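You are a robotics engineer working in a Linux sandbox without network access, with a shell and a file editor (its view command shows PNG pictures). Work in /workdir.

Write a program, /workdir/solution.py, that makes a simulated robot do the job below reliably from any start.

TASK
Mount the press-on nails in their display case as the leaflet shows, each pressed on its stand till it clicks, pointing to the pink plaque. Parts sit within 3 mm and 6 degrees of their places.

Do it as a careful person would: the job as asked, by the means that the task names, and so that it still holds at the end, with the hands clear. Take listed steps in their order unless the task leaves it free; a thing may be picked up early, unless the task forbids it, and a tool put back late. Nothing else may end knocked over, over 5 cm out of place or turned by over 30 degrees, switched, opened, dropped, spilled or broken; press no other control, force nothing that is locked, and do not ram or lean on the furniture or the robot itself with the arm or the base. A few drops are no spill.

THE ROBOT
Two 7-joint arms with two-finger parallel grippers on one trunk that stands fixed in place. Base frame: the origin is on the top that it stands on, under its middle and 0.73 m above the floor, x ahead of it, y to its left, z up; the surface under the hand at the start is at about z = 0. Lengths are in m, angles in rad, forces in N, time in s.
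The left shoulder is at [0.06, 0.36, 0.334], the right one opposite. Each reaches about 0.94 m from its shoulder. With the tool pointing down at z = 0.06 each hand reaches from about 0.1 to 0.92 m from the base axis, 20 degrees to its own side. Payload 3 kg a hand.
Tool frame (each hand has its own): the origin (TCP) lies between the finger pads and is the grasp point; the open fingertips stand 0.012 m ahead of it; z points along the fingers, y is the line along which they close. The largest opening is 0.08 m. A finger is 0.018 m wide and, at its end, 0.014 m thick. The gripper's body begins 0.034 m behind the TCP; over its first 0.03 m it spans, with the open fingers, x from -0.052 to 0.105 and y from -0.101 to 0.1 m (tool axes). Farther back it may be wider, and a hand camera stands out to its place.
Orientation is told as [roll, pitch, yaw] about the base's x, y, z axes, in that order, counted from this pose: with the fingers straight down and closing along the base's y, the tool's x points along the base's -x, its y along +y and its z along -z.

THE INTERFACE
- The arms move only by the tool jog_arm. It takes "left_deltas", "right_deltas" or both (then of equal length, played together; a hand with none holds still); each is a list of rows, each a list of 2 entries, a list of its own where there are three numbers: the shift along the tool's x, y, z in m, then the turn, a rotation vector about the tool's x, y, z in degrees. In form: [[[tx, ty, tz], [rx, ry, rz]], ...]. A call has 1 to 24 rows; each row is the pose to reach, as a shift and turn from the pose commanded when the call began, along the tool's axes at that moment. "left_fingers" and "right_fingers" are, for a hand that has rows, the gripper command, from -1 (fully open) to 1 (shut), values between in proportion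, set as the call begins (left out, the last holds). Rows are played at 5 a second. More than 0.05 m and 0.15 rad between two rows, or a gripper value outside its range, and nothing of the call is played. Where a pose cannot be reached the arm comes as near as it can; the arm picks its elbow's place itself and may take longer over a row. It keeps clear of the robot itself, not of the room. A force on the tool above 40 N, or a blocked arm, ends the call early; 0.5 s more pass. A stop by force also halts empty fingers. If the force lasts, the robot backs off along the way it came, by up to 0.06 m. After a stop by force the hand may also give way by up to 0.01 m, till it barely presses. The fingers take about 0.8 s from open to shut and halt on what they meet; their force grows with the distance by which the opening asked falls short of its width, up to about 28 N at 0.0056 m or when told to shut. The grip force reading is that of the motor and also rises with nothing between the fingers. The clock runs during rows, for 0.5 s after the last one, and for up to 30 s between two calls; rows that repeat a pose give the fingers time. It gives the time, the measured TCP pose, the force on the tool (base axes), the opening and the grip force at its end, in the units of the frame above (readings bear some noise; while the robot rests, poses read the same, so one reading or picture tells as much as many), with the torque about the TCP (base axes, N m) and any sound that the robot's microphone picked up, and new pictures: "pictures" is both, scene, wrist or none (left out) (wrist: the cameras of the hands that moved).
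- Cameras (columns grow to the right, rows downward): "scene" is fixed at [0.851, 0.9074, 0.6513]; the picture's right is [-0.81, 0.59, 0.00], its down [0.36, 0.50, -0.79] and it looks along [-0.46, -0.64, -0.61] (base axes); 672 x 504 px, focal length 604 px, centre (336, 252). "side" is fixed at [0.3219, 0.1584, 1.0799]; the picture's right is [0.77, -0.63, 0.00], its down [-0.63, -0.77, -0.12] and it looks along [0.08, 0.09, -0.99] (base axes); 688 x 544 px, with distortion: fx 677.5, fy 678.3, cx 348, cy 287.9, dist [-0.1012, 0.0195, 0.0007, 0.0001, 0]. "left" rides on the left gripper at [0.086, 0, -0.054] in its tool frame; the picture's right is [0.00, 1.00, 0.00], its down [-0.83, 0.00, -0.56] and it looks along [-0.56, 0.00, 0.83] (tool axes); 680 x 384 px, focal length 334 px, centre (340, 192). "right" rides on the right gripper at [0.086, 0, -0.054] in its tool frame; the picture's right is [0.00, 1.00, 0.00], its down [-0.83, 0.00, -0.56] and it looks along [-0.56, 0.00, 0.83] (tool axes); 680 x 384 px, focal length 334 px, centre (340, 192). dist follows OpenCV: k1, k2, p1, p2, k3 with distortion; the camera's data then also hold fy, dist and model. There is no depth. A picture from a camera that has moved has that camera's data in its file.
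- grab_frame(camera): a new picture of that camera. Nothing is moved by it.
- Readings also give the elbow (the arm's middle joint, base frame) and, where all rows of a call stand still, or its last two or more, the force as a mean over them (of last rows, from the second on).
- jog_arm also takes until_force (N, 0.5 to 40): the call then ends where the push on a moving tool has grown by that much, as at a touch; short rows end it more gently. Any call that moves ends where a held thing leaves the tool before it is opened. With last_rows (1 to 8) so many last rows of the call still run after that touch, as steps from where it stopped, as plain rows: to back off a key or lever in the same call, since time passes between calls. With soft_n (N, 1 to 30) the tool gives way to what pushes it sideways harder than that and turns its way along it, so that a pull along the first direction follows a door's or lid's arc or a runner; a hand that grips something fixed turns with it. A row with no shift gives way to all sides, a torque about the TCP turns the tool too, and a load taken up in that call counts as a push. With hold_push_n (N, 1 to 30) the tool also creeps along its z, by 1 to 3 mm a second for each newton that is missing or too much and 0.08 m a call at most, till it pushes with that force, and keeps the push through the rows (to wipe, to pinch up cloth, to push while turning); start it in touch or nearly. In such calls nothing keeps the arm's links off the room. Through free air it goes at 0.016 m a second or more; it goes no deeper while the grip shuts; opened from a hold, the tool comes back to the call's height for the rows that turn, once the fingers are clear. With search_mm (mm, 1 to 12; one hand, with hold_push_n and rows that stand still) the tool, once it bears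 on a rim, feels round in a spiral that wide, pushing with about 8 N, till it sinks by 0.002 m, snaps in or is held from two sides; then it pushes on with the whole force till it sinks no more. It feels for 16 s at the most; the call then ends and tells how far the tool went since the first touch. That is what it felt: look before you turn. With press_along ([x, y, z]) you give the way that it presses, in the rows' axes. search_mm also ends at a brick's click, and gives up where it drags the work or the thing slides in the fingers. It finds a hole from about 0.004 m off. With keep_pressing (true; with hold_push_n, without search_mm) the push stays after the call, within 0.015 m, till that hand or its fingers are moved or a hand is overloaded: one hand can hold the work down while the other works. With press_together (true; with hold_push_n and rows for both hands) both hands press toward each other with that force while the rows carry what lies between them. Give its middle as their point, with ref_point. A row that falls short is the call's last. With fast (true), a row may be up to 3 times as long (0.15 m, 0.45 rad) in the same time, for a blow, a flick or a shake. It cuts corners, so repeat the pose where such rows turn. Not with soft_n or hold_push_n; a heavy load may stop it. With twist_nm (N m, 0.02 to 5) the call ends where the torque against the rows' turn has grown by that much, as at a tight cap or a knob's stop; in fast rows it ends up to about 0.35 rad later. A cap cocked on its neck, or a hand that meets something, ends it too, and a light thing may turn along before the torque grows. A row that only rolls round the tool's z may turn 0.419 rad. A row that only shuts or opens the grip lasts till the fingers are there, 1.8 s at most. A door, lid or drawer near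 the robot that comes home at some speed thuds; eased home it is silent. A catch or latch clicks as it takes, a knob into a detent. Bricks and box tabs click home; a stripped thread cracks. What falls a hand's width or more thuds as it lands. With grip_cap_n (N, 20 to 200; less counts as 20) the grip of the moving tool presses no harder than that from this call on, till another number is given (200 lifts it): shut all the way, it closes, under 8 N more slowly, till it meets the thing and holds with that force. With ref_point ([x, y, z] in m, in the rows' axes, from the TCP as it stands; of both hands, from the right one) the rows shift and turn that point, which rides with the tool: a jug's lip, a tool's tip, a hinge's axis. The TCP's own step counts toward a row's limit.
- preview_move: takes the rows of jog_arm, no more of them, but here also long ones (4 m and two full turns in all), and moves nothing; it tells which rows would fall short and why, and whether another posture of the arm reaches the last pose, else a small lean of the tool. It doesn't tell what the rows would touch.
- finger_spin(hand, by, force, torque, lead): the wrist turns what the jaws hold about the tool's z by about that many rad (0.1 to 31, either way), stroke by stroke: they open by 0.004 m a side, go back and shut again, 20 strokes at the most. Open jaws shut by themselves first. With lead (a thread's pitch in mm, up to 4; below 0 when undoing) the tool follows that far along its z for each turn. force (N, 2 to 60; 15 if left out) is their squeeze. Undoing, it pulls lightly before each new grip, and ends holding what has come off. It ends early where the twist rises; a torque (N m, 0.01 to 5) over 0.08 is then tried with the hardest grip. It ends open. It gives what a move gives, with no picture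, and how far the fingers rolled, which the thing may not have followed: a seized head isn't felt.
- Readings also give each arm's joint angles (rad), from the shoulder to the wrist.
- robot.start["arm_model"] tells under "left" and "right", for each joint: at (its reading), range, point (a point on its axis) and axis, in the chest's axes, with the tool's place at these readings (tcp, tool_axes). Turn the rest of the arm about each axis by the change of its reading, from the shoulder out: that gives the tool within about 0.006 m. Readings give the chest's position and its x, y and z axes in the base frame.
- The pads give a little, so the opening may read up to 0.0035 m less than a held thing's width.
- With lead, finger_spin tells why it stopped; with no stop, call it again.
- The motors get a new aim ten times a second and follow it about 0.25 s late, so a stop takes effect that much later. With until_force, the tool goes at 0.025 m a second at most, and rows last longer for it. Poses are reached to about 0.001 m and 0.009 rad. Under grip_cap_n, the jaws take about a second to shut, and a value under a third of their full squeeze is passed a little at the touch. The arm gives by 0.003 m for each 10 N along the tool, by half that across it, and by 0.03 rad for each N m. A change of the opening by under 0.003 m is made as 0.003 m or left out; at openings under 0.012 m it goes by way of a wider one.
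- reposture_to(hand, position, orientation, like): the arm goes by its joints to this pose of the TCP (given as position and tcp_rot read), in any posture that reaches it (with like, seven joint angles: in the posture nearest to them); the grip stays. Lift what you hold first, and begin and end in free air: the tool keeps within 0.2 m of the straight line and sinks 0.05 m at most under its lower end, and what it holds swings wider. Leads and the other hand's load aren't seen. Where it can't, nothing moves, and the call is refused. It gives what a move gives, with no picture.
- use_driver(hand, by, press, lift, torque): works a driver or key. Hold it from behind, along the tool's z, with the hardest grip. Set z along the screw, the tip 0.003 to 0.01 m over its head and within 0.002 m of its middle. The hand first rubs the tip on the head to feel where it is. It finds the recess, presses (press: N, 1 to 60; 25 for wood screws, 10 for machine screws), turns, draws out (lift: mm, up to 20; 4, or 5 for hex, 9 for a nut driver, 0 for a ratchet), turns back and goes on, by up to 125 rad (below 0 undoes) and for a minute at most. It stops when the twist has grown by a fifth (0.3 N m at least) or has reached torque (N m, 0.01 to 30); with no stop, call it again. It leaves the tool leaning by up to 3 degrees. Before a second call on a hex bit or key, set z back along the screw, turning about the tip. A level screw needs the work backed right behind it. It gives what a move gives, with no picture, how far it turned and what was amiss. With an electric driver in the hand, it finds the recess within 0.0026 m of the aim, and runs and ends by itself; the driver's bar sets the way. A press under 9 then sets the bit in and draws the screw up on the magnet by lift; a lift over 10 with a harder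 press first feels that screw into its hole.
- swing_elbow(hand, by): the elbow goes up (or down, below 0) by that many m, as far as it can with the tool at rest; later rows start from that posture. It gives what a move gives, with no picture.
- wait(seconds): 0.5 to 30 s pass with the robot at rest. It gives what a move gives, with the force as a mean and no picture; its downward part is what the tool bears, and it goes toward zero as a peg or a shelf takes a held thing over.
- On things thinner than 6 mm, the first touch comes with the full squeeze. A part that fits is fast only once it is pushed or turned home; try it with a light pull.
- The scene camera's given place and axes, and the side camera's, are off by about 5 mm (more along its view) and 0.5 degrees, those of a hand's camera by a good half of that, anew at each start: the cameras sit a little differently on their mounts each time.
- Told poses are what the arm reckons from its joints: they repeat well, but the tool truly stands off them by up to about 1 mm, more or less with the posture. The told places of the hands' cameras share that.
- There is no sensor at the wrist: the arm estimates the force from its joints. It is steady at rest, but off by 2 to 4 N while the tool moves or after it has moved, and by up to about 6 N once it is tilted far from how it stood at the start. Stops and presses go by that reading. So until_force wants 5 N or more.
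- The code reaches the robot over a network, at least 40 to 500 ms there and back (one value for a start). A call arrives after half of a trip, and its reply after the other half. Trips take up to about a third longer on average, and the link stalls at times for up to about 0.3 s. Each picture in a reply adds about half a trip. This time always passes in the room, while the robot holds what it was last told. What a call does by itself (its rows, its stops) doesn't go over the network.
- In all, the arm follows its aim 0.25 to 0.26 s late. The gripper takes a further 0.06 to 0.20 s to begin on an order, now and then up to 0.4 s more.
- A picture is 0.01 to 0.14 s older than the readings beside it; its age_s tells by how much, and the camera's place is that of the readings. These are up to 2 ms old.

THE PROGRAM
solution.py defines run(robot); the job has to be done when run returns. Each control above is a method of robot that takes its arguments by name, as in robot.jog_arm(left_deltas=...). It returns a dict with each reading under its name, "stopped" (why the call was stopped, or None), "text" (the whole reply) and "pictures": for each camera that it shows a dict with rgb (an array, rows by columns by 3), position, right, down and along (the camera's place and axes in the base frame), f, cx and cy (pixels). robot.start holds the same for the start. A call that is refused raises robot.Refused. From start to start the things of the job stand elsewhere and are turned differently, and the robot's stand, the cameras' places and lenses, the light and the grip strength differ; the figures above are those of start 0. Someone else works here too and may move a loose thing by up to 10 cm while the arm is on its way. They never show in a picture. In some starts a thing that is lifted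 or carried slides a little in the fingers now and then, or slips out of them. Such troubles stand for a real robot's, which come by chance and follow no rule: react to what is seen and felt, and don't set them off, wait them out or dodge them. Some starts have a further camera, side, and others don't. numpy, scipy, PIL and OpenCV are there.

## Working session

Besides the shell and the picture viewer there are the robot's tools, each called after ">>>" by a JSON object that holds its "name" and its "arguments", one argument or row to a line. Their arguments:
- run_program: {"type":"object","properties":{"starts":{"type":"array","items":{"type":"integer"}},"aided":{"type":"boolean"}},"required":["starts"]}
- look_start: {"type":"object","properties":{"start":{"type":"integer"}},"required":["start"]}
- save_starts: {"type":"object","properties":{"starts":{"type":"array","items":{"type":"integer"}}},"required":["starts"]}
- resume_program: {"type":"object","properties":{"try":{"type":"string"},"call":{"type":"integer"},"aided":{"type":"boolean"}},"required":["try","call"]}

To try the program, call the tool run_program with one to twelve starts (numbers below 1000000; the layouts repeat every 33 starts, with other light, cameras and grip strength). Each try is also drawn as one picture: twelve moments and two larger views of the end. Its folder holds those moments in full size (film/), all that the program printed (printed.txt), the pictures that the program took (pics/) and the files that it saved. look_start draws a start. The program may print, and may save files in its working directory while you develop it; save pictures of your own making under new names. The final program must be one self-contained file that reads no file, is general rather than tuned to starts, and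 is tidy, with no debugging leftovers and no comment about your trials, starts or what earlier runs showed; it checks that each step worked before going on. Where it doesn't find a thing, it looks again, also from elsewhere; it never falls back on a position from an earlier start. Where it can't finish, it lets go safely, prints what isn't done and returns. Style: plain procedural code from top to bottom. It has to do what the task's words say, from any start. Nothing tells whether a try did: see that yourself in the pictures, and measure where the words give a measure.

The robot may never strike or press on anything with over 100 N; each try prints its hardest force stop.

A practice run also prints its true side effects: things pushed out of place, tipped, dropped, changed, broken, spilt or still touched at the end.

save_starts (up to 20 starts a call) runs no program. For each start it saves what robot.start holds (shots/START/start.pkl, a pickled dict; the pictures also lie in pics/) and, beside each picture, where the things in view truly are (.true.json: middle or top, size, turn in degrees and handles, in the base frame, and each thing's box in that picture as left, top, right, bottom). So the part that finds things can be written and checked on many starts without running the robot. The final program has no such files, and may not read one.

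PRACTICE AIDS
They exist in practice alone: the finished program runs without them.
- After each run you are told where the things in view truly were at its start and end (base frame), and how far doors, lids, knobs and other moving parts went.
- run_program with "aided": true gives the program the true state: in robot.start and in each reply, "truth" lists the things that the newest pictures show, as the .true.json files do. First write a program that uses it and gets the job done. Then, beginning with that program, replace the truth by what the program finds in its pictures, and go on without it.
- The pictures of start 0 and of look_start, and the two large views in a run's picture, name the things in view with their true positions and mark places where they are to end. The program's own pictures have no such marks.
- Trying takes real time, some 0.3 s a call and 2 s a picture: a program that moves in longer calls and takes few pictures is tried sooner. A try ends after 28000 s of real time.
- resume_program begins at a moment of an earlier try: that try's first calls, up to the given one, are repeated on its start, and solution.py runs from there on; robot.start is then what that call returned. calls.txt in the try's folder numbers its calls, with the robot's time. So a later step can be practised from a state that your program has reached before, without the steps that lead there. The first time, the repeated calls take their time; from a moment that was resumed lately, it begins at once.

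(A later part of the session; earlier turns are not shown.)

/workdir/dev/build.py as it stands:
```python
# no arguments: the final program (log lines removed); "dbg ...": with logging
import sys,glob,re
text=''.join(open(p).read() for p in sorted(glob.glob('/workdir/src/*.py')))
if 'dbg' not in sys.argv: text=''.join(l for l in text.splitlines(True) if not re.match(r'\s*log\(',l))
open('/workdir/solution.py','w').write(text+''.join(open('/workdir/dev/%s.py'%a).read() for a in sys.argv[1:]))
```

>>> {"name": "run_program", "arguments": {
  "starts": [1,7,10,12,13,29,30,32],
  "aided": true
}}

```text
start 1: the program ran to its end; ended at 123 s after 69 calls; force stops 0; side effects: none; picture: runs/053_start1/film.png
truly, at the start (base frame, m): nail display base middle [0.343, 0.293, 0.011], turned -135.0 degrees; nail stand middle [0.569, 0.359, 0.023], turned 43.0 degrees; nail stand middle [0.592, 0.489, 0.023], turned -49.0 degrees; nail stand middle [0.454, 0.512, 0.023], turned -73.0 degrees; nail stand middle [0.436, 0.111, 0.023], turned -7.0 degrees; nail stand middle [0.32, 0.375, 0.023], turned 130.0 degrees; clear cover middle [0.403, 0.217, 0.034], turned 45.0 degrees; red nail tip middle [0.302, 0.08, 0.03], turned -124.0 degrees; blue nail tip middle [0.192, 0.08, 0.03], turned -124.0 degrees; white nail tip middle [0.241, 0.144, 0.03], turned 56.0 degrees; purple nail tip middle [0.28, 0.042, 0.03], turned 56.0 degrees; green nail tip middle [0.215, 0.113, 0.031], turned -124.0 degrees; leaflet middle [0.594, -0.018, 0.133], turned -136.0 degrees; nail drying block middle [0.258, 0.084, 0.016], turned -124.0 degrees
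truly, at the end (base frame, m): nail display base middle [0.345, 0.294, 0.011], turned -135.0 degrees; nail stand middle [0.569, 0.359, 0.023], turned 43.0 degrees; nail stand middle [0.592, 0.489, 0.023], turned -49.0 degrees; nail stand middle [0.454, 0.512, 0.023], turned -73.0 degrees; nail stand middle [0.436, 0.111, 0.023], turned -7.0 degrees; nail stand middle [0.32, 0.375, 0.023], turned 130.0 degrees; clear cover middle [0.345, 0.295, 0.048], turned -135.0 degrees; red nail tip middle [0.302, 0.08, 0.03], turned -124.0 degrees; blue nail tip middle [0.192, 0.08, 0.03], turned -124.0 degrees; white nail tip middle [0.241, 0.144, 0.03], turned 56.0 degrees; purple nail tip middle [0.28, 0.042, 0.03], turned 56.0 degrees; green nail tip middle [0.215, 0.113, 0.031], turned -124.0 degrees; nail drying block middle [0.258, 0.084, 0.016], turned -124.0 degrees; leaflet middle [0.594, -0.018, 0.133], turned -136.0 degrees
@ grip 0.06 lean -0.01 seated z -2.0
@ tilted z 4.2 [-0.01, 0.06, -0.04]
@ before [-2.1, 0.7, 43.0] 1 base [0.342, 0.292]
@ after [-0.7, -0.7, 37.0] 0 base [0.345, 0.294]
calls 69 pics 19 real 179 cpu 20

start 7: the program ran to its end; ended at 110 s after 63 calls; force stops 0; side effects: none; picture: runs/053_start7/film.png
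truly, at the start (base frame, m): nail display base middle [0.325, 0.171, 0.011], turned -135.0 degrees; nail stand middle [0.449, 0.081, 0.023], turned 114.0 degrees; nail stand middle [0.273, 0.378, 0.023], turned 35.0 degrees; nail stand middle [0.311, 0.024, 0.023], turned 9.0 degrees; nail stand middle [0.248, 0.221, 0.023], turned 1.0 degrees; nail stand middle [0.238, 0.325, 0.023], turned -152.0 degrees; clear cover middle [0.486, 0.208, 0.034], turned -137.0 degrees; red nail tip middle [0.223, -0.046, 0.03], turned -124.0 degrees; blue nail tip middle [0.114, -0.047, 0.03], turned -124.0 degrees; white nail tip middle [0.162, 0.017, 0.03], turned 56.0 degrees; purple nail tip middle [0.201, -0.085, 0.03], turned 56.0 degrees; green nail tip middle [0.136, -0.014, 0.031], turned -124.0 degrees; leaflet middle [0.627, -0.02, 0.133], turned -134.0 degrees
truly, at the end (base frame, m): nail display base middle [0.326, 0.172, 0.011], turned -135.0 degrees; nail stand middle [0.449, 0.081, 0.023], turned 114.0 degrees; nail stand middle [0.273, 0.378, 0.023], turned 35.0 degrees; nail stand middle [0.311, 0.024, 0.023], turned 9.0 degrees; nail stand middle [0.248, 0.221, 0.023], turned 1.0 degrees; nail stand middle [0.238, 0.325, 0.023], turned -152.0 degrees; clear cover middle [0.326, 0.171, 0.048], turned 45.0 degrees; red nail tip middle [0.223, -0.046, 0.03], turned -124.0 degrees; blue nail tip middle [0.114, -0.047, 0.03], turned -124.0 degrees; white nail tip middle [0.162, 0.017, 0.03], turned 56.0 degrees; purple nail tip middle [0.201, -0.085, 0.03], turned 56.0 degrees; green nail tip middle [0.136, -0.014, 0.031], turned -124.0 degrees; leaflet middle [0.627, -0.02, 0.133], turned -134.0 degrees; nail drying block middle [0.179, -0.043, 0.016],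 turned -124.0 degrees
@ grip -0.06 lean -0.00 seated z 0.5
@ tilted z 6.9 [0.06, -0.22, 0.08]
@ before [2.1, 0.7, 43.0] 1 base [0.325, 0.171]
@ after [0.7, 0.7, 37.0] 0 base [0.326, 0.172]
calls 63 pics 19 real 156 cpu 20

start 10: the program ran to its end; ended at 98 s after 57 calls; force stops 0; side effects: none; picture: runs/053_start10/film.png
truly, at the start (base frame, m): nail display base middle [0.335, 0.227, 0.011], turned -142.0 degrees; nail stand middle [0.38, 0.43, 0.023], turned -101.0 degrees; nail stand middle [0.422, 0.347, 0.023], turned 30.0 degrees; nail stand middle [0.538, 0.453, 0.023], turned 38.0 degrees; nail stand middle [0.589, 0.326, 0.023], turned -153.0 degrees; nail stand middle [0.484, 0.084, 0.023], turned -94.0 degrees; clear cover middle [0.63, 0.277, 0.034], turned -132.0 degrees; red nail tip middle [0.301, -0.035, 0.03], turned -120.0 degrees; blue nail tip middle [0.192, -0.043, 0.03], turned -120.0 degrees; white nail tip middle [0.236, 0.024, 0.03], turned 60.0 degrees; purple nail tip middle [0.282, -0.075, 0.03], turned 60.0 degrees; green nail tip middle [0.212, -0.009, 0.031], turned -120.0 degrees; leaflet middle [0.591, -0.036, 0.133], turned -144.0 degrees
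truly, at the end (base frame, m): nail display base middle [0.34, 0.232, 0.011], turned -143.0 degrees; nail stand middle [0.38, 0.43, 0.023], turned -101.0 degrees; nail stand middle [0.422, 0.347, 0.023], turned 30.0 degrees; nail stand middle [0.538, 0.453, 0.023], turned 38.0 degrees; nail stand middle [0.589, 0.326, 0.023], turned -153.0 degrees; nail stand middle [0.484, 0.084, 0.023], turned -94.0 degrees; clear cover middle [0.341, 0.232, 0.048], turned -143.0 degrees; red nail tip middle [0.301, -0.035, 0.03], turned -120.0 degrees; blue nail tip middle [0.192, -0.043, 0.03], turned -120.0 degrees; white nail tip middle [0.236, 0.024, 0.03], turned 60.0 degrees; purple nail tip middle [0.282, -0.075, 0.03], turned 60.0 degrees; green nail tip middle [0.212, -0.009, 0.031], turned -120.0 degrees; nail polish bottle middle [0.265, -0.47, 0.037], turned -149.0 degrees; leaflet middle [0.591, -0.036, 0.133], turned -144.0 degrees; nail drying block middle [0.257, -0.035, 0.016], turned -120.0 degrees; nail polish bottle middle [0.209, -0.576, 0.037], turned -128.0 degrees
@ grip -0.09 lean 0.01 seated z 0.1
@ tilted z 0.4 [0.17, -0.29, 0.01]
@ before [-2.2, 0.4, 41.0] 2 base [0.335, 0.228]
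@ after [-0.8, 0.6, 37.0] 0 base [0.34, 0.232]
calls 57 pics 16 real 157 cpu 20

start 12: the program ran to its end; ended at 103 s after 57 calls; force stops 0; side effects: none; picture: runs/053_start12/film.png
truly, at the start (base frame, m): nail display base middle [0.398, 0.62, 0.011], turned 175.0 degrees; nail stand middle [0.219, 0.361, 0.023], turned 152.0 degrees; nail stand middle [0.226, 0.427, 0.023], turned 16.0 degrees; nail stand middle [0.508, 0.242, 0.023], turned 175.0 degrees; nail stand middle [0.344, 0.448, 0.023], turned -110.0 degrees; nail stand middle [0.454, 0.081, 0.023], turned 54.0 degrees; clear cover middle [0.348, 0.243, 0.034], turned -107.0 degrees; red nail tip middle [0.304, 0.031, 0.03], turned -136.0 degrees; blue nail tip middle [0.197, 0.052, 0.03], turned -136.0 degrees; white nail tip middle [0.257, 0.105, 0.03], turned 44.0 degrees; purple nail tip middle [0.275, -0.002, 0.03], turned 44.0 degrees; green nail tip middle [0.225, 0.08, 0.031], turned -136.0 degrees; leaflet middle [0.576, -0.017, 0.133], turned -127.0 degrees; nail drying block middle [0.262, 0.043, 0.016], turned -136.0 degrees
truly, at the end (base frame, m): nail display base middle [0.403, 0.619, 0.011], turned 175.0 degrees; nail stand middle [0.219, 0.361, 0.023], turned 152.0 degrees; nail stand middle [0.226, 0.427, 0.023], turned 16.0 degrees; nail stand middle [0.508, 0.242, 0.023], turned 175.0 degrees; nail stand middle [0.344, 0.448, 0.023], turned -110.0 degrees; nail stand middle [0.454, 0.081, 0.023], turned 54.0 degrees; clear cover middle [0.404, 0.618, 0.048], turned -5.0 degrees; red nail tip middle [0.304, 0.031, 0.03], turned -136.0 degrees; blue nail tip middle [0.197, 0.052, 0.03], turned -136.0 degrees; white nail tip middle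 [0.257, 0.105, 0.03], turned 44.0 degrees; purple nail tip middle [0.275, -0.002, 0.03], turned 44.0 degrees; green nail tip middle [0.225, 0.08, 0.031], turned -136.0 degrees; nail polish bottle middle [0.265, -0.4, 0.037], turned -149.0 degrees; nail polish bottle middle [0.209, -0.506, 0.037], turned -128.0 degrees
@ grip 0.03 lean 0.28 seated z 0.7
@ tilted z 1.1 [0.11, -0.66, 0.04]
@ before [-2.1, 0.8, 41.0] 2 base [0.398, 0.62]
@ after [-1.1, 0.9, 37.0] 0 base [0.403, 0.619]
calls 57 pics 16 real 169 cpu 20

start 13: the program ran to its end; ended at 122 s after 64 calls; force stops 0; side effects: none; picture: runs/053_start13/film.png
truly, at the start (base frame, m): nail display base middle [0.346, 0.247, 0.011], turned -136.0 degrees; nail stand middle [0.494, 0.365, 0.023], turned -130.0 degrees; nail stand middle [0.238, 0.283, 0.023], turned 176.0 degrees; nail stand middle [0.545, 0.406, 0.023], turned 39.0 degrees; nail stand middle [0.301, 0.329, 0.023], turned 111.0 degrees; nail stand middle [0.352, 0.362, 0.023], turned -56.0 degrees; clear cover middle [0.502, 0.195, 0.034], turned 64.0 degrees; red nail tip middle [0.144, 0.127, 0.03], turned -156.0 degrees; blue nail tip middle [0.052, 0.185, 0.03], turned -156.0 degrees; white nail tip middle [0.126, 0.214, 0.03], turned 24.0 degrees; purple nail tip middle [0.106, 0.107, 0.03], turned 24.0 degrees; green nail tip middle [0.088, 0.201, 0.031], turned -156.0 degrees; leaflet middle [0.607, 0.016, 0.133], turned -137.0 degrees
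truly, at the end (base frame, m): nail display base middle [0.348, 0.249, 0.011], turned -136.0 degrees; nail stand middle [0.494, 0.365, 0.023], turned -130.0 degrees; nail stand middle [0.238, 0.283, 0.023], turned 176.0 degrees; nail stand middle [0.545, 0.406, 0.023], turned 39.0 degrees; nail stand middle [0.301, 0.329, 0.023], turned 111.0 degrees; nail stand middle [0.352, 0.362, 0.023], turned -56.0 degrees; clear cover middle [0.348, 0.25, 0.048], turned -136.0 degrees; red nail tip middle [0.144, 0.127, 0.03], turned -156.0 degrees; blue nail tip middle [0.052, 0.185, 0.03], turned -156.0 degrees; white nail tip middle [0.126, 0.214, 0.03], turned 24.0 degrees; purple nail tip middle [0.106, 0.107, 0.03], turned 24.0 degrees; green nail tip middle [0.088, 0.201, 0.031], turned -156.0 degrees; leaflet middle [0.607, 0.016, 0.133], turned -137.0 degrees; nail drying block middle [0.109, 0.154, 0.016], turned -156.0 degrees
@ grip -0.06 lean 0.01 seated z -0.3
@ tilted z 6.0 [0.44, -0.3, 0.11]
@ before [1.4, 0.0, 42.0] 1 base [0.346, 0.247]
@ after [-0.7, -0.7, 37.0] 0 base [0.348, 0.249]
calls 64 pics 19 real 207 cpu 41

start 29: the program ran to its end; ended at 123 s after 64 calls; force stops 0; side effects: none; picture: runs/053_start29/film.png
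truly, at the start (base frame, m): nail display base middle [0.446, 0.242, 0.011], turned -29.0 degrees; nail stand middle [0.536, 0.472, 0.023], turned 82.0 degrees; nail stand middle [0.486, 0.417, 0.023], turned -175.0 degrees; nail stand middle [0.254, 0.283, 0.023], turned -132.0 degrees; nail stand middle [0.567, 0.34, 0.023], turned 104.0 degrees; nail stand middle [0.435, 0.435, 0.023], turned 13.0 degrees; clear cover middle [0.311, 0.009, 0.034], turned -135.0 degrees; red nail tip middle [0.196, 0.047, 0.03], turned -172.0 degrees; blue nail tip middle [0.122, 0.127, 0.03], turned -172.0 degrees; white nail tip middle [0.202, 0.135, 0.03], turned 8.0 degrees; purple nail tip middle [0.153, 0.037, 0.03], turned 8.0 degrees; green nail tip middle [0.162, 0.133, 0.031], turned -172.0 degrees; leaflet middle [0.696, 0.108, 0.133], turned -123.0 degrees
truly, at the end (base frame, m): nail display base middle [0.443, 0.245, 0.011], turned -29.0 degrees; nail stand middle [0.536, 0.472, 0.023], turned 82.0 degrees; nail stand middle [0.486, 0.417, 0.023], turned -175.0 degrees; nail stand middle [0.254, 0.283, 0.023], turned -132.0 degrees; nail stand middle [0.567, 0.34, 0.023], turned 104.0 degrees; nail stand middle [0.435, 0.435, 0.023], turned 13.0 degrees; clear cover middle [0.442, 0.245, 0.048], turned 151.0 degrees; red nail tip middle [0.196, 0.047, 0.03], turned -172.0 degrees; blue nail tip middle [0.122, 0.127, 0.03], turned -172.0 degrees; white nail tip middle [0.202, 0.135, 0.03], turned 8.0 degrees; purple nail tip middle [0.153, 0.037, 0.03], turned 8.0 degrees; green nail tip middle [0.162, 0.133, 0.031], turned -172.0 degrees; leaflet middle [0.696, 0.108, 0.133], turned -123.0 degrees; nail drying block middle [0.169, 0.082, 0.016], turned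 -172.0 degrees
@ grip -0.00 lean 0.02 seated z -0.6
@ tilted z 4.2 [-0.03, -0.13, -0.03]
@ before [-3.1, -0.6, 42.0] 1 base [0.446, 0.243]
@ after [-0.9, -0.5, 37.0] 0 base [0.443, 0.245]
calls 64 pics 19 real 175 cpu 21

start 30: the program ran to its end; ended at 105 s after 56 calls; force stops 0; side effects: none; picture: runs/053_start30/film.png
truly, at the start (base frame, m): nail display base middle [0.312, 0.002, 0.011], turned -77.0 degrees; nail stand middle [0.299, -0.174, 0.023], turned 78.0 degrees; nail stand middle [0.226, -0.154, 0.023], turned 4.0 degrees; nail stand middle [0.123, -0.154, 0.023], turned -104.0 degrees; nail stand middle [0.104, 0.0, 0.023], turned -84.0 degrees; nail stand middle [0.167, -0.225, 0.023], turned 169.0 degrees; clear cover middle [0.496, -0.188, 0.034], turned 137.0 degrees; red nail tip middle [0.51, -0.344, 0.03], turned -50.0 degrees; blue nail tip middle [0.481, -0.449, 0.03], turned -50.0 degrees; white nail tip middle [0.432, -0.386, 0.03], turned 130.0 degrees; purple nail tip middle [0.541, -0.375, 0.03], turned 130.0 degrees; green nail tip middle [0.455, -0.418, 0.031], turned -50.0 degrees; leaflet middle [0.688, -0.016, 0.133], turned -50.0 degrees; nail drying block middle [0.495, -0.385, 0.016], turned -50.0 degrees
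truly, at the end (base frame, m): nail display base middle [0.311, 0.005, 0.011], turned -77.0 degrees; nail stand middle [0.299, -0.174, 0.023], turned 78.0 degrees; nail stand middle [0.226, -0.154, 0.023], turned 4.0 degrees; nail stand middle [0.123, -0.154, 0.023], turned -104.0 degrees; nail stand middle [0.104, 0.0, 0.023], turned -84.0 degrees; nail stand middle [0.167, -0.225, 0.023], turned 169.0 degrees; clear cover middle [0.311, 0.005, 0.048], turned 103.0 degrees; red nail tip middle [0.51, -0.344, 0.03], turned -50.0 degrees; blue nail tip middle [0.481, -0.449, 0.03], turned -50.0 degrees; white nail tip middle [0.432, -0.386, 0.03], turned 130.0 degrees; purple nail tip middle [0.541, -0.375, 0.03], turned 130.0 degrees; green nail tip middle [0.455, -0.418, 0.031], turned -50.0 degrees; nail polish bottle middle [0.371, 0.414, 0.037], turned -41.0 degrees; nail polish bottle middle [0.265, 0.47, 0.037], turned -37.0 degrees; leaflet middle [0.688, -0.016, 0.133], turned -50.0 degrees; skin lotion bottle middle [0.208, 0.576, 0.07], turned -59.0 degrees
@ grip -0.06 lean 0.00 seated z -0.4
@ tilted z 0.3 [-0.25, 0.22, 0.08]
@ before [1.9, -0.4, 39.0] 1 base [0.312, 0.002]
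@ after [0.0, 0.0, 37.0] 0 base [0.311, 0.005]
calls 56 pics 16 real 163 cpu 20

start 32: the program ran to its end; ended at 106 s after 55 calls; force stops 0; side effects: none; picture: runs/053_start32/film.png
truly, at the start (base frame, m): nail display base middle [0.349, 0.226, 0.011], turned 41.0 degrees; nail stand middle [0.489, 0.343, 0.023], turned -16.0 degrees; nail stand middle [0.247, 0.304, 0.023], turned -47.0 degrees; nail stand middle [0.379, 0.403, 0.023], turned 137.0 degrees; nail stand middle [0.353, 0.335, 0.023], turned -42.0 degrees; nail stand middle [0.456, 0.218, 0.023], turned -38.0 degrees; clear cover middle [0.482, 0.078, 0.034], turned 27.0 degrees; red nail tip middle [0.269, -0.055, 0.03], turned -148.0 degrees; blue nail tip middle [0.17, -0.011, 0.03], turned -148.0 degrees; white nail tip middle [0.239, 0.028, 0.03], turned 32.0 degrees; purple nail tip middle [0.234, -0.081, 0.03], turned 32.0 degrees; green nail tip middle [0.204, 0.01, 0.031], turned -148.0 degrees; leaflet middle [0.635, -0.033, 0.133], turned -136.0 degrees
truly, at the end (base frame, m): nail display base middle [0.344, 0.222, 0.011], turned 41.0 degrees; nail stand middle [0.489, 0.343, 0.023], turned -16.0 degrees; nail stand middle [0.247, 0.304, 0.023], turned -47.0 degrees; nail stand middle [0.379, 0.403, 0.023], turned 137.0 degrees; nail stand middle [0.353, 0.335, 0.023], turned -42.0 degrees; nail stand middle [0.456, 0.218, 0.023], turned -38.0 degrees; clear cover middle [0.344, 0.221, 0.048], turned 41.0 degrees; red nail tip middle [0.269, -0.055, 0.03], turned -148.0 degrees; blue nail tip middle [0.17, -0.011, 0.03], turned -148.0 degrees; white nail tip middle [0.239, 0.028, 0.03], turned 32.0 degrees; purple nail tip middle [0.234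, -0.081, 0.03], turned 32.0 degrees; green nail tip middle [0.204, 0.01, 0.031], turned -148.0 degrees; nail polish bottle middle [0.265, -0.47, 0.037], turned -149.0 degrees; leaflet middle [0.635, -0.033, 0.133], turned -136.0 degrees; nail drying block middle [0.231, -0.034, 0.016], turned -148.0 degrees; nail polish bottle middle [0.209, -0.576, 0.037], turned -128.0 degrees
@ grip -0.09 lean -0.00 seated z 0.8
@ tilted z 7.8 [-0.07, 0.04, 0.04]
@ before [-2.8, -0.2, 44.0] 0 base [0.349, 0.227]
@ after [-0.7, -0.8, 37.0] 0 base [0.344, 0.222]
calls 55 pics 16 real 160 cpu 20
```

```bash
cd /workdir
python3 dev/build.py dbg
```

```text
(no output)
```

>>> {"name": "run_program", "arguments": {
  "starts": [520,521,522,523,524,525,526,527,528,529,530,531],
  "aided": true
}}

```text
start 520: the program ran to its end; ended at 882 s after 424 calls; force stops 0; side effects: none; picture: runs/054_start520/film.png
truly, at the start (base frame, m): nail display base middle [0.266, 0.337, 0.011], turned 126.0 degrees; nail stand middle [0.635, 0.214, 0.023], turned 31.0 degrees; nail stand middle [0.523, 0.29, 0.023], turned 22.0 degrees; nail stand middle [0.406, 0.417, 0.023], turned -75.0 degrees; nail stand middle [0.562, 0.184, 0.023], turned -52.0 degrees; nail stand middle [0.603, 0.345, 0.023], turned -173.0 degrees; clear cover middle [0.402, 0.118, 0.034], turned 169.0 degrees; red nail tip middle [0.314, -0.022, 0.03], turned -112.0 degrees; blue nail tip middle [0.207, -0.046, 0.03], turned -112.0 degrees; white nail tip middle [0.24, 0.027, 0.03], turned 68.0 degrees; purple nail tip middle [0.3, -0.064, 0.03], turned 68.0 degrees; green nail tip middle [0.222, -0.009, 0.031], turned -112.0 degrees; leaflet middle [0.674, 0.026, 0.133], turned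 -140.0 degrees; nail drying block middle [0.27, -0.028, 0.016], turned -112.0 degrees
truly, at the end (base frame, m): nail display base middle [0.294, 0.304, 0.011], turned 102.0 degrees; nail stand middle [0.295, 0.304, 0.037], turned 178.0 degrees; nail stand middle [0.311, 0.23, 0.037], turned -179.0 degrees; nail stand middle [0.286, 0.341, 0.037], turned -78.0 degrees; nail stand middle [0.303, 0.267, 0.037], turned -114.0 degrees; nail stand middle [0.278, 0.379, 0.037], turned -87.0 degrees; clear cover middle [0.294, 0.303, 0.048], turned 102.0 degrees; red nail tip middle [0.313, 0.231, 0.058], turned 103.0 degrees; blue nail tip middle [0.304, 0.268, 0.058], turned 102.0 degrees; white nail tip middle [0.296, 0.305, 0.058], turned 101.0 degrees; purple nail tip middle [0.288, 0.342, 0.058], turned 103.0 degrees; green nail tip middle [0.279, 0.379, 0.058], turned 103.0 degrees; nail drying block middle [0.27, -0.028, 0.016], turned -112.0 degrees
calls 424 pics 91 real 1139 cpu 110

start 521: the program ran to its end; ended at 1881 s after 1007 calls; force stops 0; side effects: none; picture: runs/054_start521/film.png
truly, at the start (base frame, m): nail display base middle [0.244, -0.321, 0.011], turned 144.0 degrees; nail stand middle [0.083, -0.156, 0.023], turned 10.0 degrees; nail stand middle [0.362, 0.014, 0.023], turned 136.0 degrees; nail stand middle [0.364, -0.327, 0.023], turned 43.0 degrees; nail stand middle [0.1, -0.242, 0.023], turned 38.0 degrees; nail stand middle [0.3, 0.023, 0.023], turned -117.0 degrees; clear cover middle [0.383, -0.202, 0.034], turned -24.0 degrees; red nail tip middle [0.474, -0.349, 0.03], turned -44.0 degrees; blue nail tip middle [0.456, -0.457, 0.03], turned -44.0 degrees; white nail tip middle [0.401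, -0.399, 0.03], turned 136.0 degrees; purple nail tip middle [0.508, -0.377, 0.03], turned 136.0 degrees; green nail tip middle [0.427, -0.429, 0.031], turned -44.0 degrees; leaflet middle [0.7, -0.028, 0.133], turned -43.0 degrees; nail drying block middle [0.463, -0.392, 0.016], turned -44.0 degrees
truly, at the end (base frame, m): nail display base middle [0.275, -0.295, 0.011], turned 120.0 degrees; nail stand middle [0.294, -0.328, 0.037], turned 70.0 degrees; nail stand middle [0.256, -0.262, 0.037], turned 122.0 degrees; nail stand middle [0.313, -0.362, 0.037], turned 93.0 degrees; nail stand middle [0.237, -0.23, 0.037], turned -42.0 degrees; nail stand middle [0.275, -0.296, 0.037], turned -175.0 degrees; clear cover middle [0.275, -0.296, 0.048], turned -60.0 degrees; red nail tip middle [0.314, -0.361, 0.058], turned 123.0 degrees; blue nail tip middle [0.296, -0.327, 0.058], turned 123.0 degrees; white nail tip middle [0.277, -0.295, 0.058], turned 120.0 degrees; purple nail tip middle [0.257, -0.261, 0.058], turned 121.0 degrees; green nail tip middle [0.238, -0.229, 0.058], turned 120.0 degrees; nail drying block middle [0.465, -0.351, 0.016], turned -20.0 degrees
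calls 1007 pics 211 real 1962 cpu 261

start 522: the program ran to its end; ended at 1023 s after 497 calls; force stops 0; side effects: none; picture: runs/054_start522/film.png
truly, at the start (base frame, m): nail display base middle [0.298, 0.289, 0.011], turned -155.0 degrees; nail stand middle [0.371, 0.608, 0.023], turned -14.0 degrees; nail stand middle [0.611, 0.53, 0.023], turned 4.0 degrees; nail stand middle [0.48, 0.631, 0.023], turned 170.0 degrees; nail stand middle [0.464, 0.396, 0.023], turned -124.0 degrees; nail stand middle [0.46, 0.57, 0.023], turned 53.0 degrees; clear cover middle [0.465, 0.226, 0.034], turned 76.0 degrees; red nail tip middle [0.234, 0.089, 0.03], turned -121.0 degrees; blue nail tip middle [0.125, 0.082, 0.03], turned -121.0 degrees; white nail tip middle [0.169, 0.149, 0.03], turned 59.0 degrees; purple nail tip middle [0.214, 0.049, 0.03], turned 59.0 degrees; green nail tip middle [0.145, 0.116, 0.031], turned -121.0 degrees; leaflet middle [0.606, -0.017, 0.133], turned -133.0 degrees
truly, at the end (base frame, m): nail display base middle [0.329, 0.262, 0.011], turned -142.0 degrees; nail stand middle [0.329, 0.262, 0.037], turned -110.0 degrees; nail stand middle [0.3, 0.238, 0.037], turned -136.0 degrees; nail stand middle [0.27, 0.215, 0.037], turned 58.0 degrees; nail stand middle [0.388, 0.31, 0.037], turned -176.0 degrees; nail stand middle [0.359, 0.285, 0.037], turned -19.0 degrees; clear cover middle [0.329, 0.262, 0.048], turned 38.0 degrees; red nail tip middle [0.387, 0.311, 0.058], turned -141.0 degrees; blue nail tip middle [0.358, 0.287, 0.058], turned -141.0 degrees; white nail tip middle [0.328, 0.264, 0.058], turned -141.0 degrees; purple nail tip middle [0.299, 0.24, 0.058], turned -142.0 degrees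; green nail tip middle [0.269, 0.216, 0.058], turned -141.0 degrees; nail drying block middle [0.231, 0.089, 0.016], turned -108.0 degrees; leaflet middle [0.606, -0.017, 0.133], turned -133.0 degrees
calls 497 pics 100 real 1323 cpu 98

start 523: the program ran to its end; ended at 702 s after 407 calls; force stops 0; side effects: none; picture: runs/054_start523/film.png
truly, at the start (base frame, m): nail display base middle [0.191, 0.25, 0.011], turned 47.0 degrees; nail stand middle [0.353, 0.456, 0.023], turned -101.0 degrees; nail stand middle [0.426, 0.378, 0.023], turned -163.0 degrees; nail stand middle [0.256, 0.163, 0.023], turned 154.0 degrees; nail stand middle [0.57, 0.443, 0.023], turned 126.0 degrees; nail stand middle [0.336, 0.323, 0.023], turned 163.0 degrees; clear cover middle [0.526, 0.195, 0.034], turned 44.0 degrees; red nail tip middle [0.216, -0.055, 0.03], turned -148.0 degrees; blue nail tip middle [0.115, -0.012, 0.03], turned -148.0 degrees; white nail tip middle [0.185, 0.028, 0.03], turned 32.0 degrees; purple nail tip middle [0.181, -0.082, 0.03], turned 32.0 degrees; green nail tip middle [0.149, 0.009, 0.031], turned -148.0 degrees; leaflet middle [0.601, 0.01, 0.133], turned -144.0 degrees
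truly, at the end (base frame, m): nail display base middle [0.218, 0.224, 0.011], turned 49.0 degrees; nail stand middle [0.243, 0.252, 0.037], turned 5.0 degrees; nail stand middle [0.218, 0.224, 0.037], turned -38.0 degrees; nail stand middle [0.168, 0.167, 0.037], turned -64.0 degrees; nail stand middle [0.268, 0.281, 0.037], turned 85.0 degrees; nail stand middle [0.193, 0.195, 0.037], turned -176.0 degrees; clear cover middle [0.217, 0.223, 0.048], turned 49.0 degrees; red nail tip middle [0.169, 0.166, 0.058], turned 48.0 degrees; blue nail tip middle [0.194, 0.194, 0.058], turned 49.0 degrees; white nail tip middle [0.219, 0.222, 0.058], turned 49.0 degrees; purple nail tip middle [0.244, 0.251, 0.058], turned 48.0 degrees; green nail tip middle [0.269, 0.28, 0.058], turned 48.0 degrees; nail drying block middle [0.218, -0.034, 0.016], turned -134.0 degrees
calls 407 pics 85 real 1031 cpu 98

start 524: the program ran to its end; ended at 851 s after 485 calls; force stops 0; side effects: none; picture: runs/054_start524/film.png
truly, at the start (base frame, m): nail display base middle [0.446, 0.242, 0.011], turned -29.0 degrees; nail stand middle [0.536, 0.472, 0.023], turned 82.0 degrees; nail stand middle [0.486, 0.417, 0.023], turned -175.0 degrees; nail stand middle [0.254, 0.283, 0.023], turned -132.0 degrees; nail stand middle [0.567, 0.34, 0.023], turned 104.0 degrees; nail stand middle [0.435, 0.435, 0.023], turned 13.0 degrees; clear cover middle [0.311, 0.009, 0.034], turned -135.0 degrees; red nail tip middle [0.196, 0.047, 0.03], turned -172.0 degrees; blue nail tip middle [0.122, 0.127, 0.03], turned -172.0 degrees; white nail tip middle [0.202, 0.135, 0.03], turned 8.0 degrees; purple nail tip middle [0.153, 0.037, 0.03], turned 8.0 degrees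; green nail tip middle [0.162, 0.133, 0.031], turned -172.0 degrees; leaflet middle [0.696, 0.108, 0.133], turned -123.0 degrees
truly, at the end (base frame, m): nail display base middle [0.446, 0.242, 0.011], turned -29.0 degrees; nail stand middle [0.513, 0.206, 0.037], turned 158.0 degrees; nail stand middle [0.447, 0.242, 0.037], turned 128.0 degrees; nail stand middle [0.38, 0.28, 0.037], turned -56.0 degrees; nail stand middle [0.413, 0.261, 0.037], turned -74.0 degrees; nail stand middle [0.48, 0.224, 0.037], turned -45.0 degrees; clear cover middle [0.311, 0.009, 0.034], turned -135.0 degrees; red nail tip middle [0.379, 0.278, 0.058], turned -30.0 degrees; blue nail tip middle [0.412, 0.26, 0.058], turned -29.0 degrees; white nail tip middle [0.446, 0.241, 0.058], turned -29.0 degrees; purple nail tip middle [0.479, 0.232, 0.034], turned 1.0 degrees; green nail tip middle [0.201, 0.161, 0.031], turned 176.0 degrees; nail drying block middle [0.198, 0.11, 0.016], turned 176.0 degrees
Not done: purple nail, green nail, cover
calls 485 pics 147 real 1027 cpu 119

start 525: the program ran to its end; ended at 587 s after 362 calls; force stops 0; side effects: none; picture: runs/054_start525/film.png
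truly, at the start (base frame, m): nail display base middle [0.312, 0.002, 0.011], turned -77.0 degrees; nail stand middle [0.299, -0.174, 0.023], turned 78.0 degrees; nail stand middle [0.226, -0.154, 0.023], turned 4.0 degrees; nail stand middle [0.123, -0.154, 0.023], turned -104.0 degrees; nail stand middle [0.104, 0.0, 0.023], turned -84.0 degrees; nail stand middle [0.167, -0.225, 0.023], turned 169.0 degrees; clear cover middle [0.496, -0.188, 0.034], turned 137.0 degrees; red nail tip middle [0.51, -0.344, 0.03], turned -50.0 degrees; blue nail tip middle [0.481, -0.449, 0.03], turned -50.0 degrees; white nail tip middle [0.432, -0.386, 0.03], turned 130.0 degrees; purple nail tip middle [0.541, -0.375, 0.03], turned 130.0 degrees; green nail tip middle [0.455, -0.418, 0.031], turned -50.0 degrees; leaflet middle [0.688, -0.016, 0.133], turned -50.0 degrees; nail drying block middle [0.495, -0.385, 0.016], turned -50.0 degrees
truly, at the end (base frame, m): nail display base middle [0.311, 0.005, 0.011], turned -77.0 degrees; nail stand middle [0.303, 0.042, 0.037], turned -120.0 degrees; nail stand middle [0.294, 0.079, 0.037], turned -164.0 degrees; nail stand middle [0.311, 0.005, 0.037], turned -137.0 degrees; nail stand middle [0.328, -0.069, 0.037], turned 168.0 degrees; nail stand middle [0.319, -0.032, 0.037], turned 62.0 degrees; clear cover middle [0.311, 0.005, 0.048], turned -77.0 degrees; red nail tip middle [0.292, 0.079, 0.058], turned -77.0 degrees; blue nail tip middle [0.301, 0.041, 0.058], turned -77.0 degrees; white nail tip middle [0.309, 0.005, 0.058], turned -76.0 degrees; purple nail tip middle [0.318, -0.032, 0.058], turned -76.0 degrees; green nail tip middle [0.326, -0.07, 0.058], turned -78.0 degrees; nail polish bottle middle [0.371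, 0.414, 0.037], turned -41.0 degrees; nail polish bottle middle [0.265, 0.47, 0.037], turned -37.0 degrees; skin lotion bottle middle [0.208, 0.576, 0.07], turned -59.0 degrees; leaflet middle [0.688, -0.016, 0.133], turned -50.0 degrees
calls 362 pics 86 real 763 cpu 56

start 526: the program ran to its end; ended at 998 s after 534 calls; force stops 0; side effects: none; picture: runs/054_start526/film.png
truly, at the start (base frame, m): nail display base middle [0.269, -0.315, 0.011], turned -127.0 degrees; nail stand middle [0.207, -0.168, 0.023], turned -12.0 degrees; nail stand middle [0.12, -0.089, 0.023], turned -46.0 degrees; nail stand middle [0.131, -0.201, 0.023], turned -78.0 degrees; nail stand middle [0.196, -0.254, 0.023], turned 153.0 degrees; nail stand middle [0.334, -0.122, 0.023], turned -155.0 degrees; clear cover middle [0.444, -0.108, 0.034], turned 145.0 degrees; red nail tip middle [0.503, -0.427, 0.03], turned -70.0 degrees; blue nail tip middle [0.439, -0.516, 0.03], turned -70.0 degrees; white nail tip middle [0.416, -0.44, 0.03], turned 110.0 degrees; purple nail tip middle [0.521, -0.468, 0.03], turned 110.0 degrees; green nail tip middle [0.426, -0.478, 0.031], turned -70.0 degrees; leaflet middle [0.573, 0.124, 0.133], turned -50.0 degrees; nail drying block middle [0.475, -0.461, 0.016], turned -70.0 degrees
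truly, at the end (base frame, m): nail display base middle [0.294, -0.287, 0.011], turned -105.0 degrees; nail stand middle [0.313, -0.214, 0.037], turned 123.0 degrees; nail stand middle [0.293, -0.287, 0.037], turned 84.0 degrees; nail stand middle [0.283, -0.324, 0.037], turned -122.0 degrees; nail stand middle [0.274, -0.361, 0.037], turned 20.0 degrees; nail stand middle [0.303, -0.251, 0.037], turned -157.0 degrees; clear cover middle [0.293, -0.287, 0.048], turned 75.0 degrees; red nail tip middle [0.312, -0.213, 0.058], turned -104.0 degrees; blue nail tip middle [0.302, -0.251, 0.058], turned -103.0 degrees; white nail tip middle [0.292, -0.287, 0.058], turned -103.0 degrees; purple nail tip middle [0.282, -0.324, 0.058], turned -105.0 degrees; green nail tip middle [0.272, -0.361, 0.058], turned -105.0 degrees; nail drying block middle [0.475, -0.461, 0.016], turned -70.0 degrees
calls 534 pics 109 real 1269 cpu 119

start 527: the program ran to its end; ended at 730 s after 368 calls; force stops 0; side effects: none; picture: runs/054_start527/film.png
truly, at the start (base frame, m): nail display base middle [0.349, 0.226, 0.011], turned 41.0 degrees; nail stand middle [0.489, 0.343, 0.023], turned -16.0 degrees; nail stand middle [0.247, 0.304, 0.023], turned -47.0 degrees; nail stand middle [0.379, 0.403, 0.023], turned 137.0 degrees; nail stand middle [0.353, 0.335, 0.023], turned -42.0 degrees; nail stand middle [0.456, 0.218, 0.023], turned -38.0 degrees; clear cover middle [0.482, 0.078, 0.034], turned 27.0 degrees; red nail tip middle [0.269, -0.055, 0.03], turned -148.0 degrees; blue nail tip middle [0.17, -0.011, 0.03], turned -148.0 degrees; white nail tip middle [0.239, 0.028, 0.03], turned 32.0 degrees; purple nail tip middle [0.234, -0.081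, 0.03], turned 32.0 degrees; green nail tip middle [0.204, 0.01, 0.031], turned -148.0 degrees; leaflet middle [0.635, -0.033, 0.133], turned -136.0 degrees
truly, at the end (base frame, m): nail display base middle [0.348, 0.226, 0.011], turned 41.0 degrees; nail stand middle [0.348, 0.226, 0.037], turned -20.0 degrees; nail stand middle [0.406, 0.275, 0.037], turned -21.0 degrees; nail stand middle [0.377, 0.251, 0.037], turned 149.0 degrees; nail stand middle [0.32, 0.201, 0.037], turned -46.0 degrees; nail stand middle [0.291, 0.176, 0.037], turned -131.0 degrees; clear cover middle [0.348, 0.225, 0.048], turned 41.0 degrees; red nail tip middle [0.292, 0.175, 0.058], turned 41.0 degrees; blue nail tip middle [0.321, 0.2, 0.058], turned 41.0 degrees; white nail tip middle [0.35, 0.225, 0.058], turned 42.0 degrees; purple nail tip middle [0.378, 0.249, 0.058], turned 41.0 degrees; green nail tip middle [0.407, 0.274, 0.058], turned 40.0 degrees; nail drying block middle [0.231, -0.034, 0.016], turned -148.0 degrees; leaflet middle [0.635, -0.033, 0.133], turned -136.0 degrees
calls 368 pics 80 real 901 cpu 56

start 528: the program ran to its end; ended at 761 s after 412 calls; force stops 0; side effects: none; picture: runs/054_start528/film.png
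truly, at the start (base frame, m): nail display base middle [0.269, 0.308, 0.011], turned -54.0 degrees; nail stand middle [0.462, 0.322, 0.023], turned -122.0 degrees; nail stand middle [0.359, 0.427, 0.023], turned 34.0 degrees; nail stand middle [0.542, 0.377, 0.023], turned -155.0 degrees; nail stand middle [0.61, 0.488, 0.023], turned 155.0 degrees; nail stand middle [0.391, 0.106, 0.023], turned -98.0 degrees; clear cover middle [0.47, 0.231, 0.034], turned -138.0 degrees; red nail tip middle [0.136, 0.153, 0.03], turned -137.0 degrees; blue nail tip middle [0.029, 0.176, 0.03], turned -137.0 degrees; white nail tip middle [0.09, 0.229, 0.03], turned 43.0 degrees; purple nail tip middle [0.107, 0.12, 0.03], turned 43.0 degrees; green nail tip middle [0.059, 0.204, 0.031], turned -137.0 degrees; leaflet middle [0.703, 0.091, 0.133], turned -146.0 degrees
truly, at the end (base frame, m): nail display base middle [0.298, 0.283, 0.011], turned -78.0 degrees; nail stand middle [0.291, 0.32, 0.037], turned 10.0 degrees; nail stand middle [0.283, 0.358, 0.037], turned 135.0 degrees; nail stand middle [0.306, 0.246, 0.037], turned 141.0 degrees; nail stand middle [0.314, 0.209, 0.037], turned 106.0 degrees; nail stand middle [0.299, 0.283, 0.037], turned -85.0 degrees; clear cover middle [0.298, 0.284, 0.048], turned 102.0 degrees; red nail tip middle [0.281, 0.358, 0.058], turned -77.0 degrees; blue nail tip middle [0.289, 0.32, 0.058], turned -77.0 degrees; white nail tip middle [0.297, 0.283, 0.058], turned -78.0 degrees; purple nail tip middle [0.304, 0.246, 0.058], turned -78.0 degrees; green nail tip middle [0.312, 0.209, 0.058], turned -78.0 degrees; nail drying block middle [0.124, 0.136, 0.016], turned -161.0 degrees
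calls 412 pics 84 real 1048 cpu 88

start 529: the program ran to its end; ended at 873 s after 445 calls; force stops 0; side effects: none; picture: runs/054_start529/film.png
truly, at the start (base frame, m): nail display base middle [0.343, 0.293, 0.011], turned -135.0 degrees; nail stand middle [0.569, 0.359, 0.023], turned 43.0 degrees; nail stand middle [0.592, 0.489, 0.023], turned -49.0 degrees; nail stand middle [0.454, 0.512, 0.023], turned -73.0 degrees; nail stand middle [0.436, 0.111, 0.023], turned -7.0 degrees; nail stand middle [0.32, 0.375, 0.023], turned 130.0 degrees; clear cover middle [0.403, 0.217, 0.034], turned 45.0 degrees; red nail tip middle [0.302, 0.08, 0.03], turned -124.0 degrees; blue nail tip middle [0.192, 0.08, 0.03], turned -124.0 degrees; white nail tip middle [0.241, 0.144, 0.03], turned 56.0 degrees; purple nail tip middle [0.28, 0.042, 0.03], turned 56.0 degrees; green nail tip middle [0.215, 0.113, 0.031], turned -124.0 degrees; leaflet middle [0.594, -0.018, 0.133], turned -136.0 degrees; nail drying block middle [0.258, 0.084, 0.016], turned -124.0 degrees
truly, at the end (base frame, m): nail display base middle [0.345, 0.296, 0.011], turned -135.0 degrees; nail stand middle [0.372, 0.323, 0.037], turned -152.0 degrees; nail stand middle [0.292, 0.243, 0.037], turned 162.0 degrees; nail stand middle [0.319, 0.269, 0.037], turned -118.0 degrees; nail stand middle [0.399, 0.351, 0.037], turned 173.0 degrees; nail stand middle [0.345, 0.297, 0.037], turned 25.0 degrees; clear cover middle [0.346, 0.297, 0.048], turned -135.0 degrees; red nail tip middle [0.398, 0.352, 0.058], turned -135.0 degrees; blue nail tip middle [0.371, 0.325, 0.058], turned -135.0 degrees; white nail tip middle [0.344, 0.298, 0.058], turned -134.0 degrees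; purple nail tip middle [0.318, 0.27, 0.058], turned -134.0 degrees; green nail tip middle [0.291, 0.244, 0.058], turned -135.0 degrees; nail drying block middle [0.258, 0.084, 0.016], turned -124.0 degrees; leaflet middle [0.594, -0.018, 0.133], turned -136.0 degrees
calls 445 pics 98 real 1152 cpu 162

start 530: the program ran to its end; ended at 1365 s after 442 calls; force stops 0; side effects: none; picture: runs/054_start530/film.png
truly, at the start (base frame, m): nail display base middle [0.22, -0.239, 0.011], turned 171.0 degrees; nail stand middle [0.025, -0.202, 0.023], turned -105.0 degrees; nail stand middle [0.246, -0.047, 0.023], turned -117.0 degrees; nail stand middle [0.323, -0.148, 0.023], turned 166.0 degrees; nail stand middle [0.097, -0.132, 0.023], turned -11.0 degrees; nail stand middle [0.218, 0.028, 0.023], turned -59.0 degrees; clear cover middle [0.387, -0.061, 0.034], turned -64.0 degrees; red nail tip middle [0.393, -0.338, 0.03], turned -45.0 degrees; blue nail tip middle [0.373, -0.446, 0.03], turned -45.0 degrees; white nail tip middle [0.319, -0.387, 0.03], turned 135.0 degrees; purple nail tip middle [0.426, -0.367, 0.03], turned 135.0 degrees; green nail tip middle [0.345, -0.418, 0.031], turned -45.0 degrees; leaflet middle [0.566, 0.097, 0.133], turned -50.0 degrees; nail drying block middle [0.381, -0.381, 0.016], turned -45.0 degrees
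truly, at the end (base frame, m): nail display base middle [0.247, -0.21, 0.011], turned 160.0 degrees; nail stand middle [0.052, -0.243, 0.007], turned 174.0 degrees; nail stand middle [0.283, -0.224, 0.037], turned 58.0 degrees; nail stand middle [0.319, -0.237, 0.037], turned -79.0 degrees; nail stand middle [0.247, -0.21, 0.037], turned -105.0 degrees; nail stand middle [0.211, -0.198, 0.037], turned 151.0 degrees; clear cover middle [0.524, -0.226, 0.034], turned -64.0 degrees; red nail tip middle [0.393, -0.338, 0.03], turned -45.0 degrees; blue nail tip middle [0.373, -0.446, 0.03], turned -45.0 degrees; white nail tip middle [0.319, -0.387, 0.03], turned 135.0 degrees; purple nail tip middle [0.426, -0.367, 0.03], turned 135.0 degrees; green nail tip middle [0.345, -0.418, 0.031], turned -45.0 degrees; nail drying block middle [0.381, -0.381, 0.016], turned -45.0 degrees; nail polish bottle middle [0.3, 0.484, 0.037], turned -41.0 degrees; nail polish bottle middle [0.194, 0.541, 0.037], turned -37.0 degrees; leaflet middle [0.566, 0.097, 0.133], turned -50.0 degrees
Not done: stand in hole 5, red nail, blue nail, white nail, purple nail, green nail, cover
calls 442 pics 124 real 1882 cpu 690

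start 531: the program ran to its end; ended at 964 s after 472 calls; force stops 1, the hardest at 40 N; side effects: none; picture: runs/054_start531/film.png
truly, at the start (base frame, m): nail display base middle [0.263, 0.443, 0.011], turned 43.0 degrees; nail stand middle [0.625, 0.204, 0.023], turned 169.0 degrees; nail stand middle [0.48, 0.279, 0.023], turned 24.0 degrees; nail stand middle [0.586, 0.389, 0.023], turned -71.0 degrees; nail stand middle [0.537, 0.266, 0.023], turned -172.0 degrees; nail stand middle [0.42, -0.014, 0.023], turned 147.0 degrees; clear cover middle [0.265, 0.145, 0.034], turned 146.0 degrees; red nail tip middle [0.265, -0.063, 0.03], turned -151.0 degrees; blue nail tip middle [0.167, -0.014, 0.03], turned -151.0 degrees; white nail tip middle [0.239, 0.021, 0.03], turned 29.0 degrees; purple nail tip middle [0.228, -0.087, 0.03], turned 29.0 degrees; green nail tip middle [0.202, 0.005, 0.031], turned -151.0 degrees; leaflet middle [0.649, 0.005, 0.133], turned -136.0 degrees; nail drying block middle [0.227, -0.04, 0.016], turned -151.0 degrees
truly, at the end (base frame, m): nail display base middle [0.3, 0.441, 0.011], turned 65.0 degrees; nail stand middle [0.317, 0.475, 0.037], turned 55.0 degrees; nail stand middle [0.267, 0.373, 0.037], turned 164.0 degrees; nail stand middle [0.3, 0.442, 0.037], turned -51.0 degrees; nail stand middle [0.284, 0.407, 0.037], turned 147.0 degrees; nail stand middle [0.333, 0.51, 0.037], turned 15.0 degrees; clear cover middle [0.3, 0.441, 0.048], turned -115.0 degrees; red nail tip middle [0.269, 0.372, 0.058], turned 66.0 degrees; blue nail tip middle [0.286, 0.406, 0.058], turned 66.0 degrees; white nail tip middle [0.302, 0.441, 0.058], turned 64.0 degrees; purple nail tip middle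 [0.318, 0.474, 0.058], turned 65.0 degrees; green nail tip middle [0.334, 0.509, 0.058], turned 65.0 degrees; nail polish bottle middle [0.23, -0.506, 0.037], turned -149.0 degrees; nail drying block middle [0.255, -0.068, 0.016], turned -176.0 degrees; nail polish bottle middle [0.173, -0.612, 0.037], turned -128.0 degrees
calls 472 pics 98 real 1283 cpu 168
```

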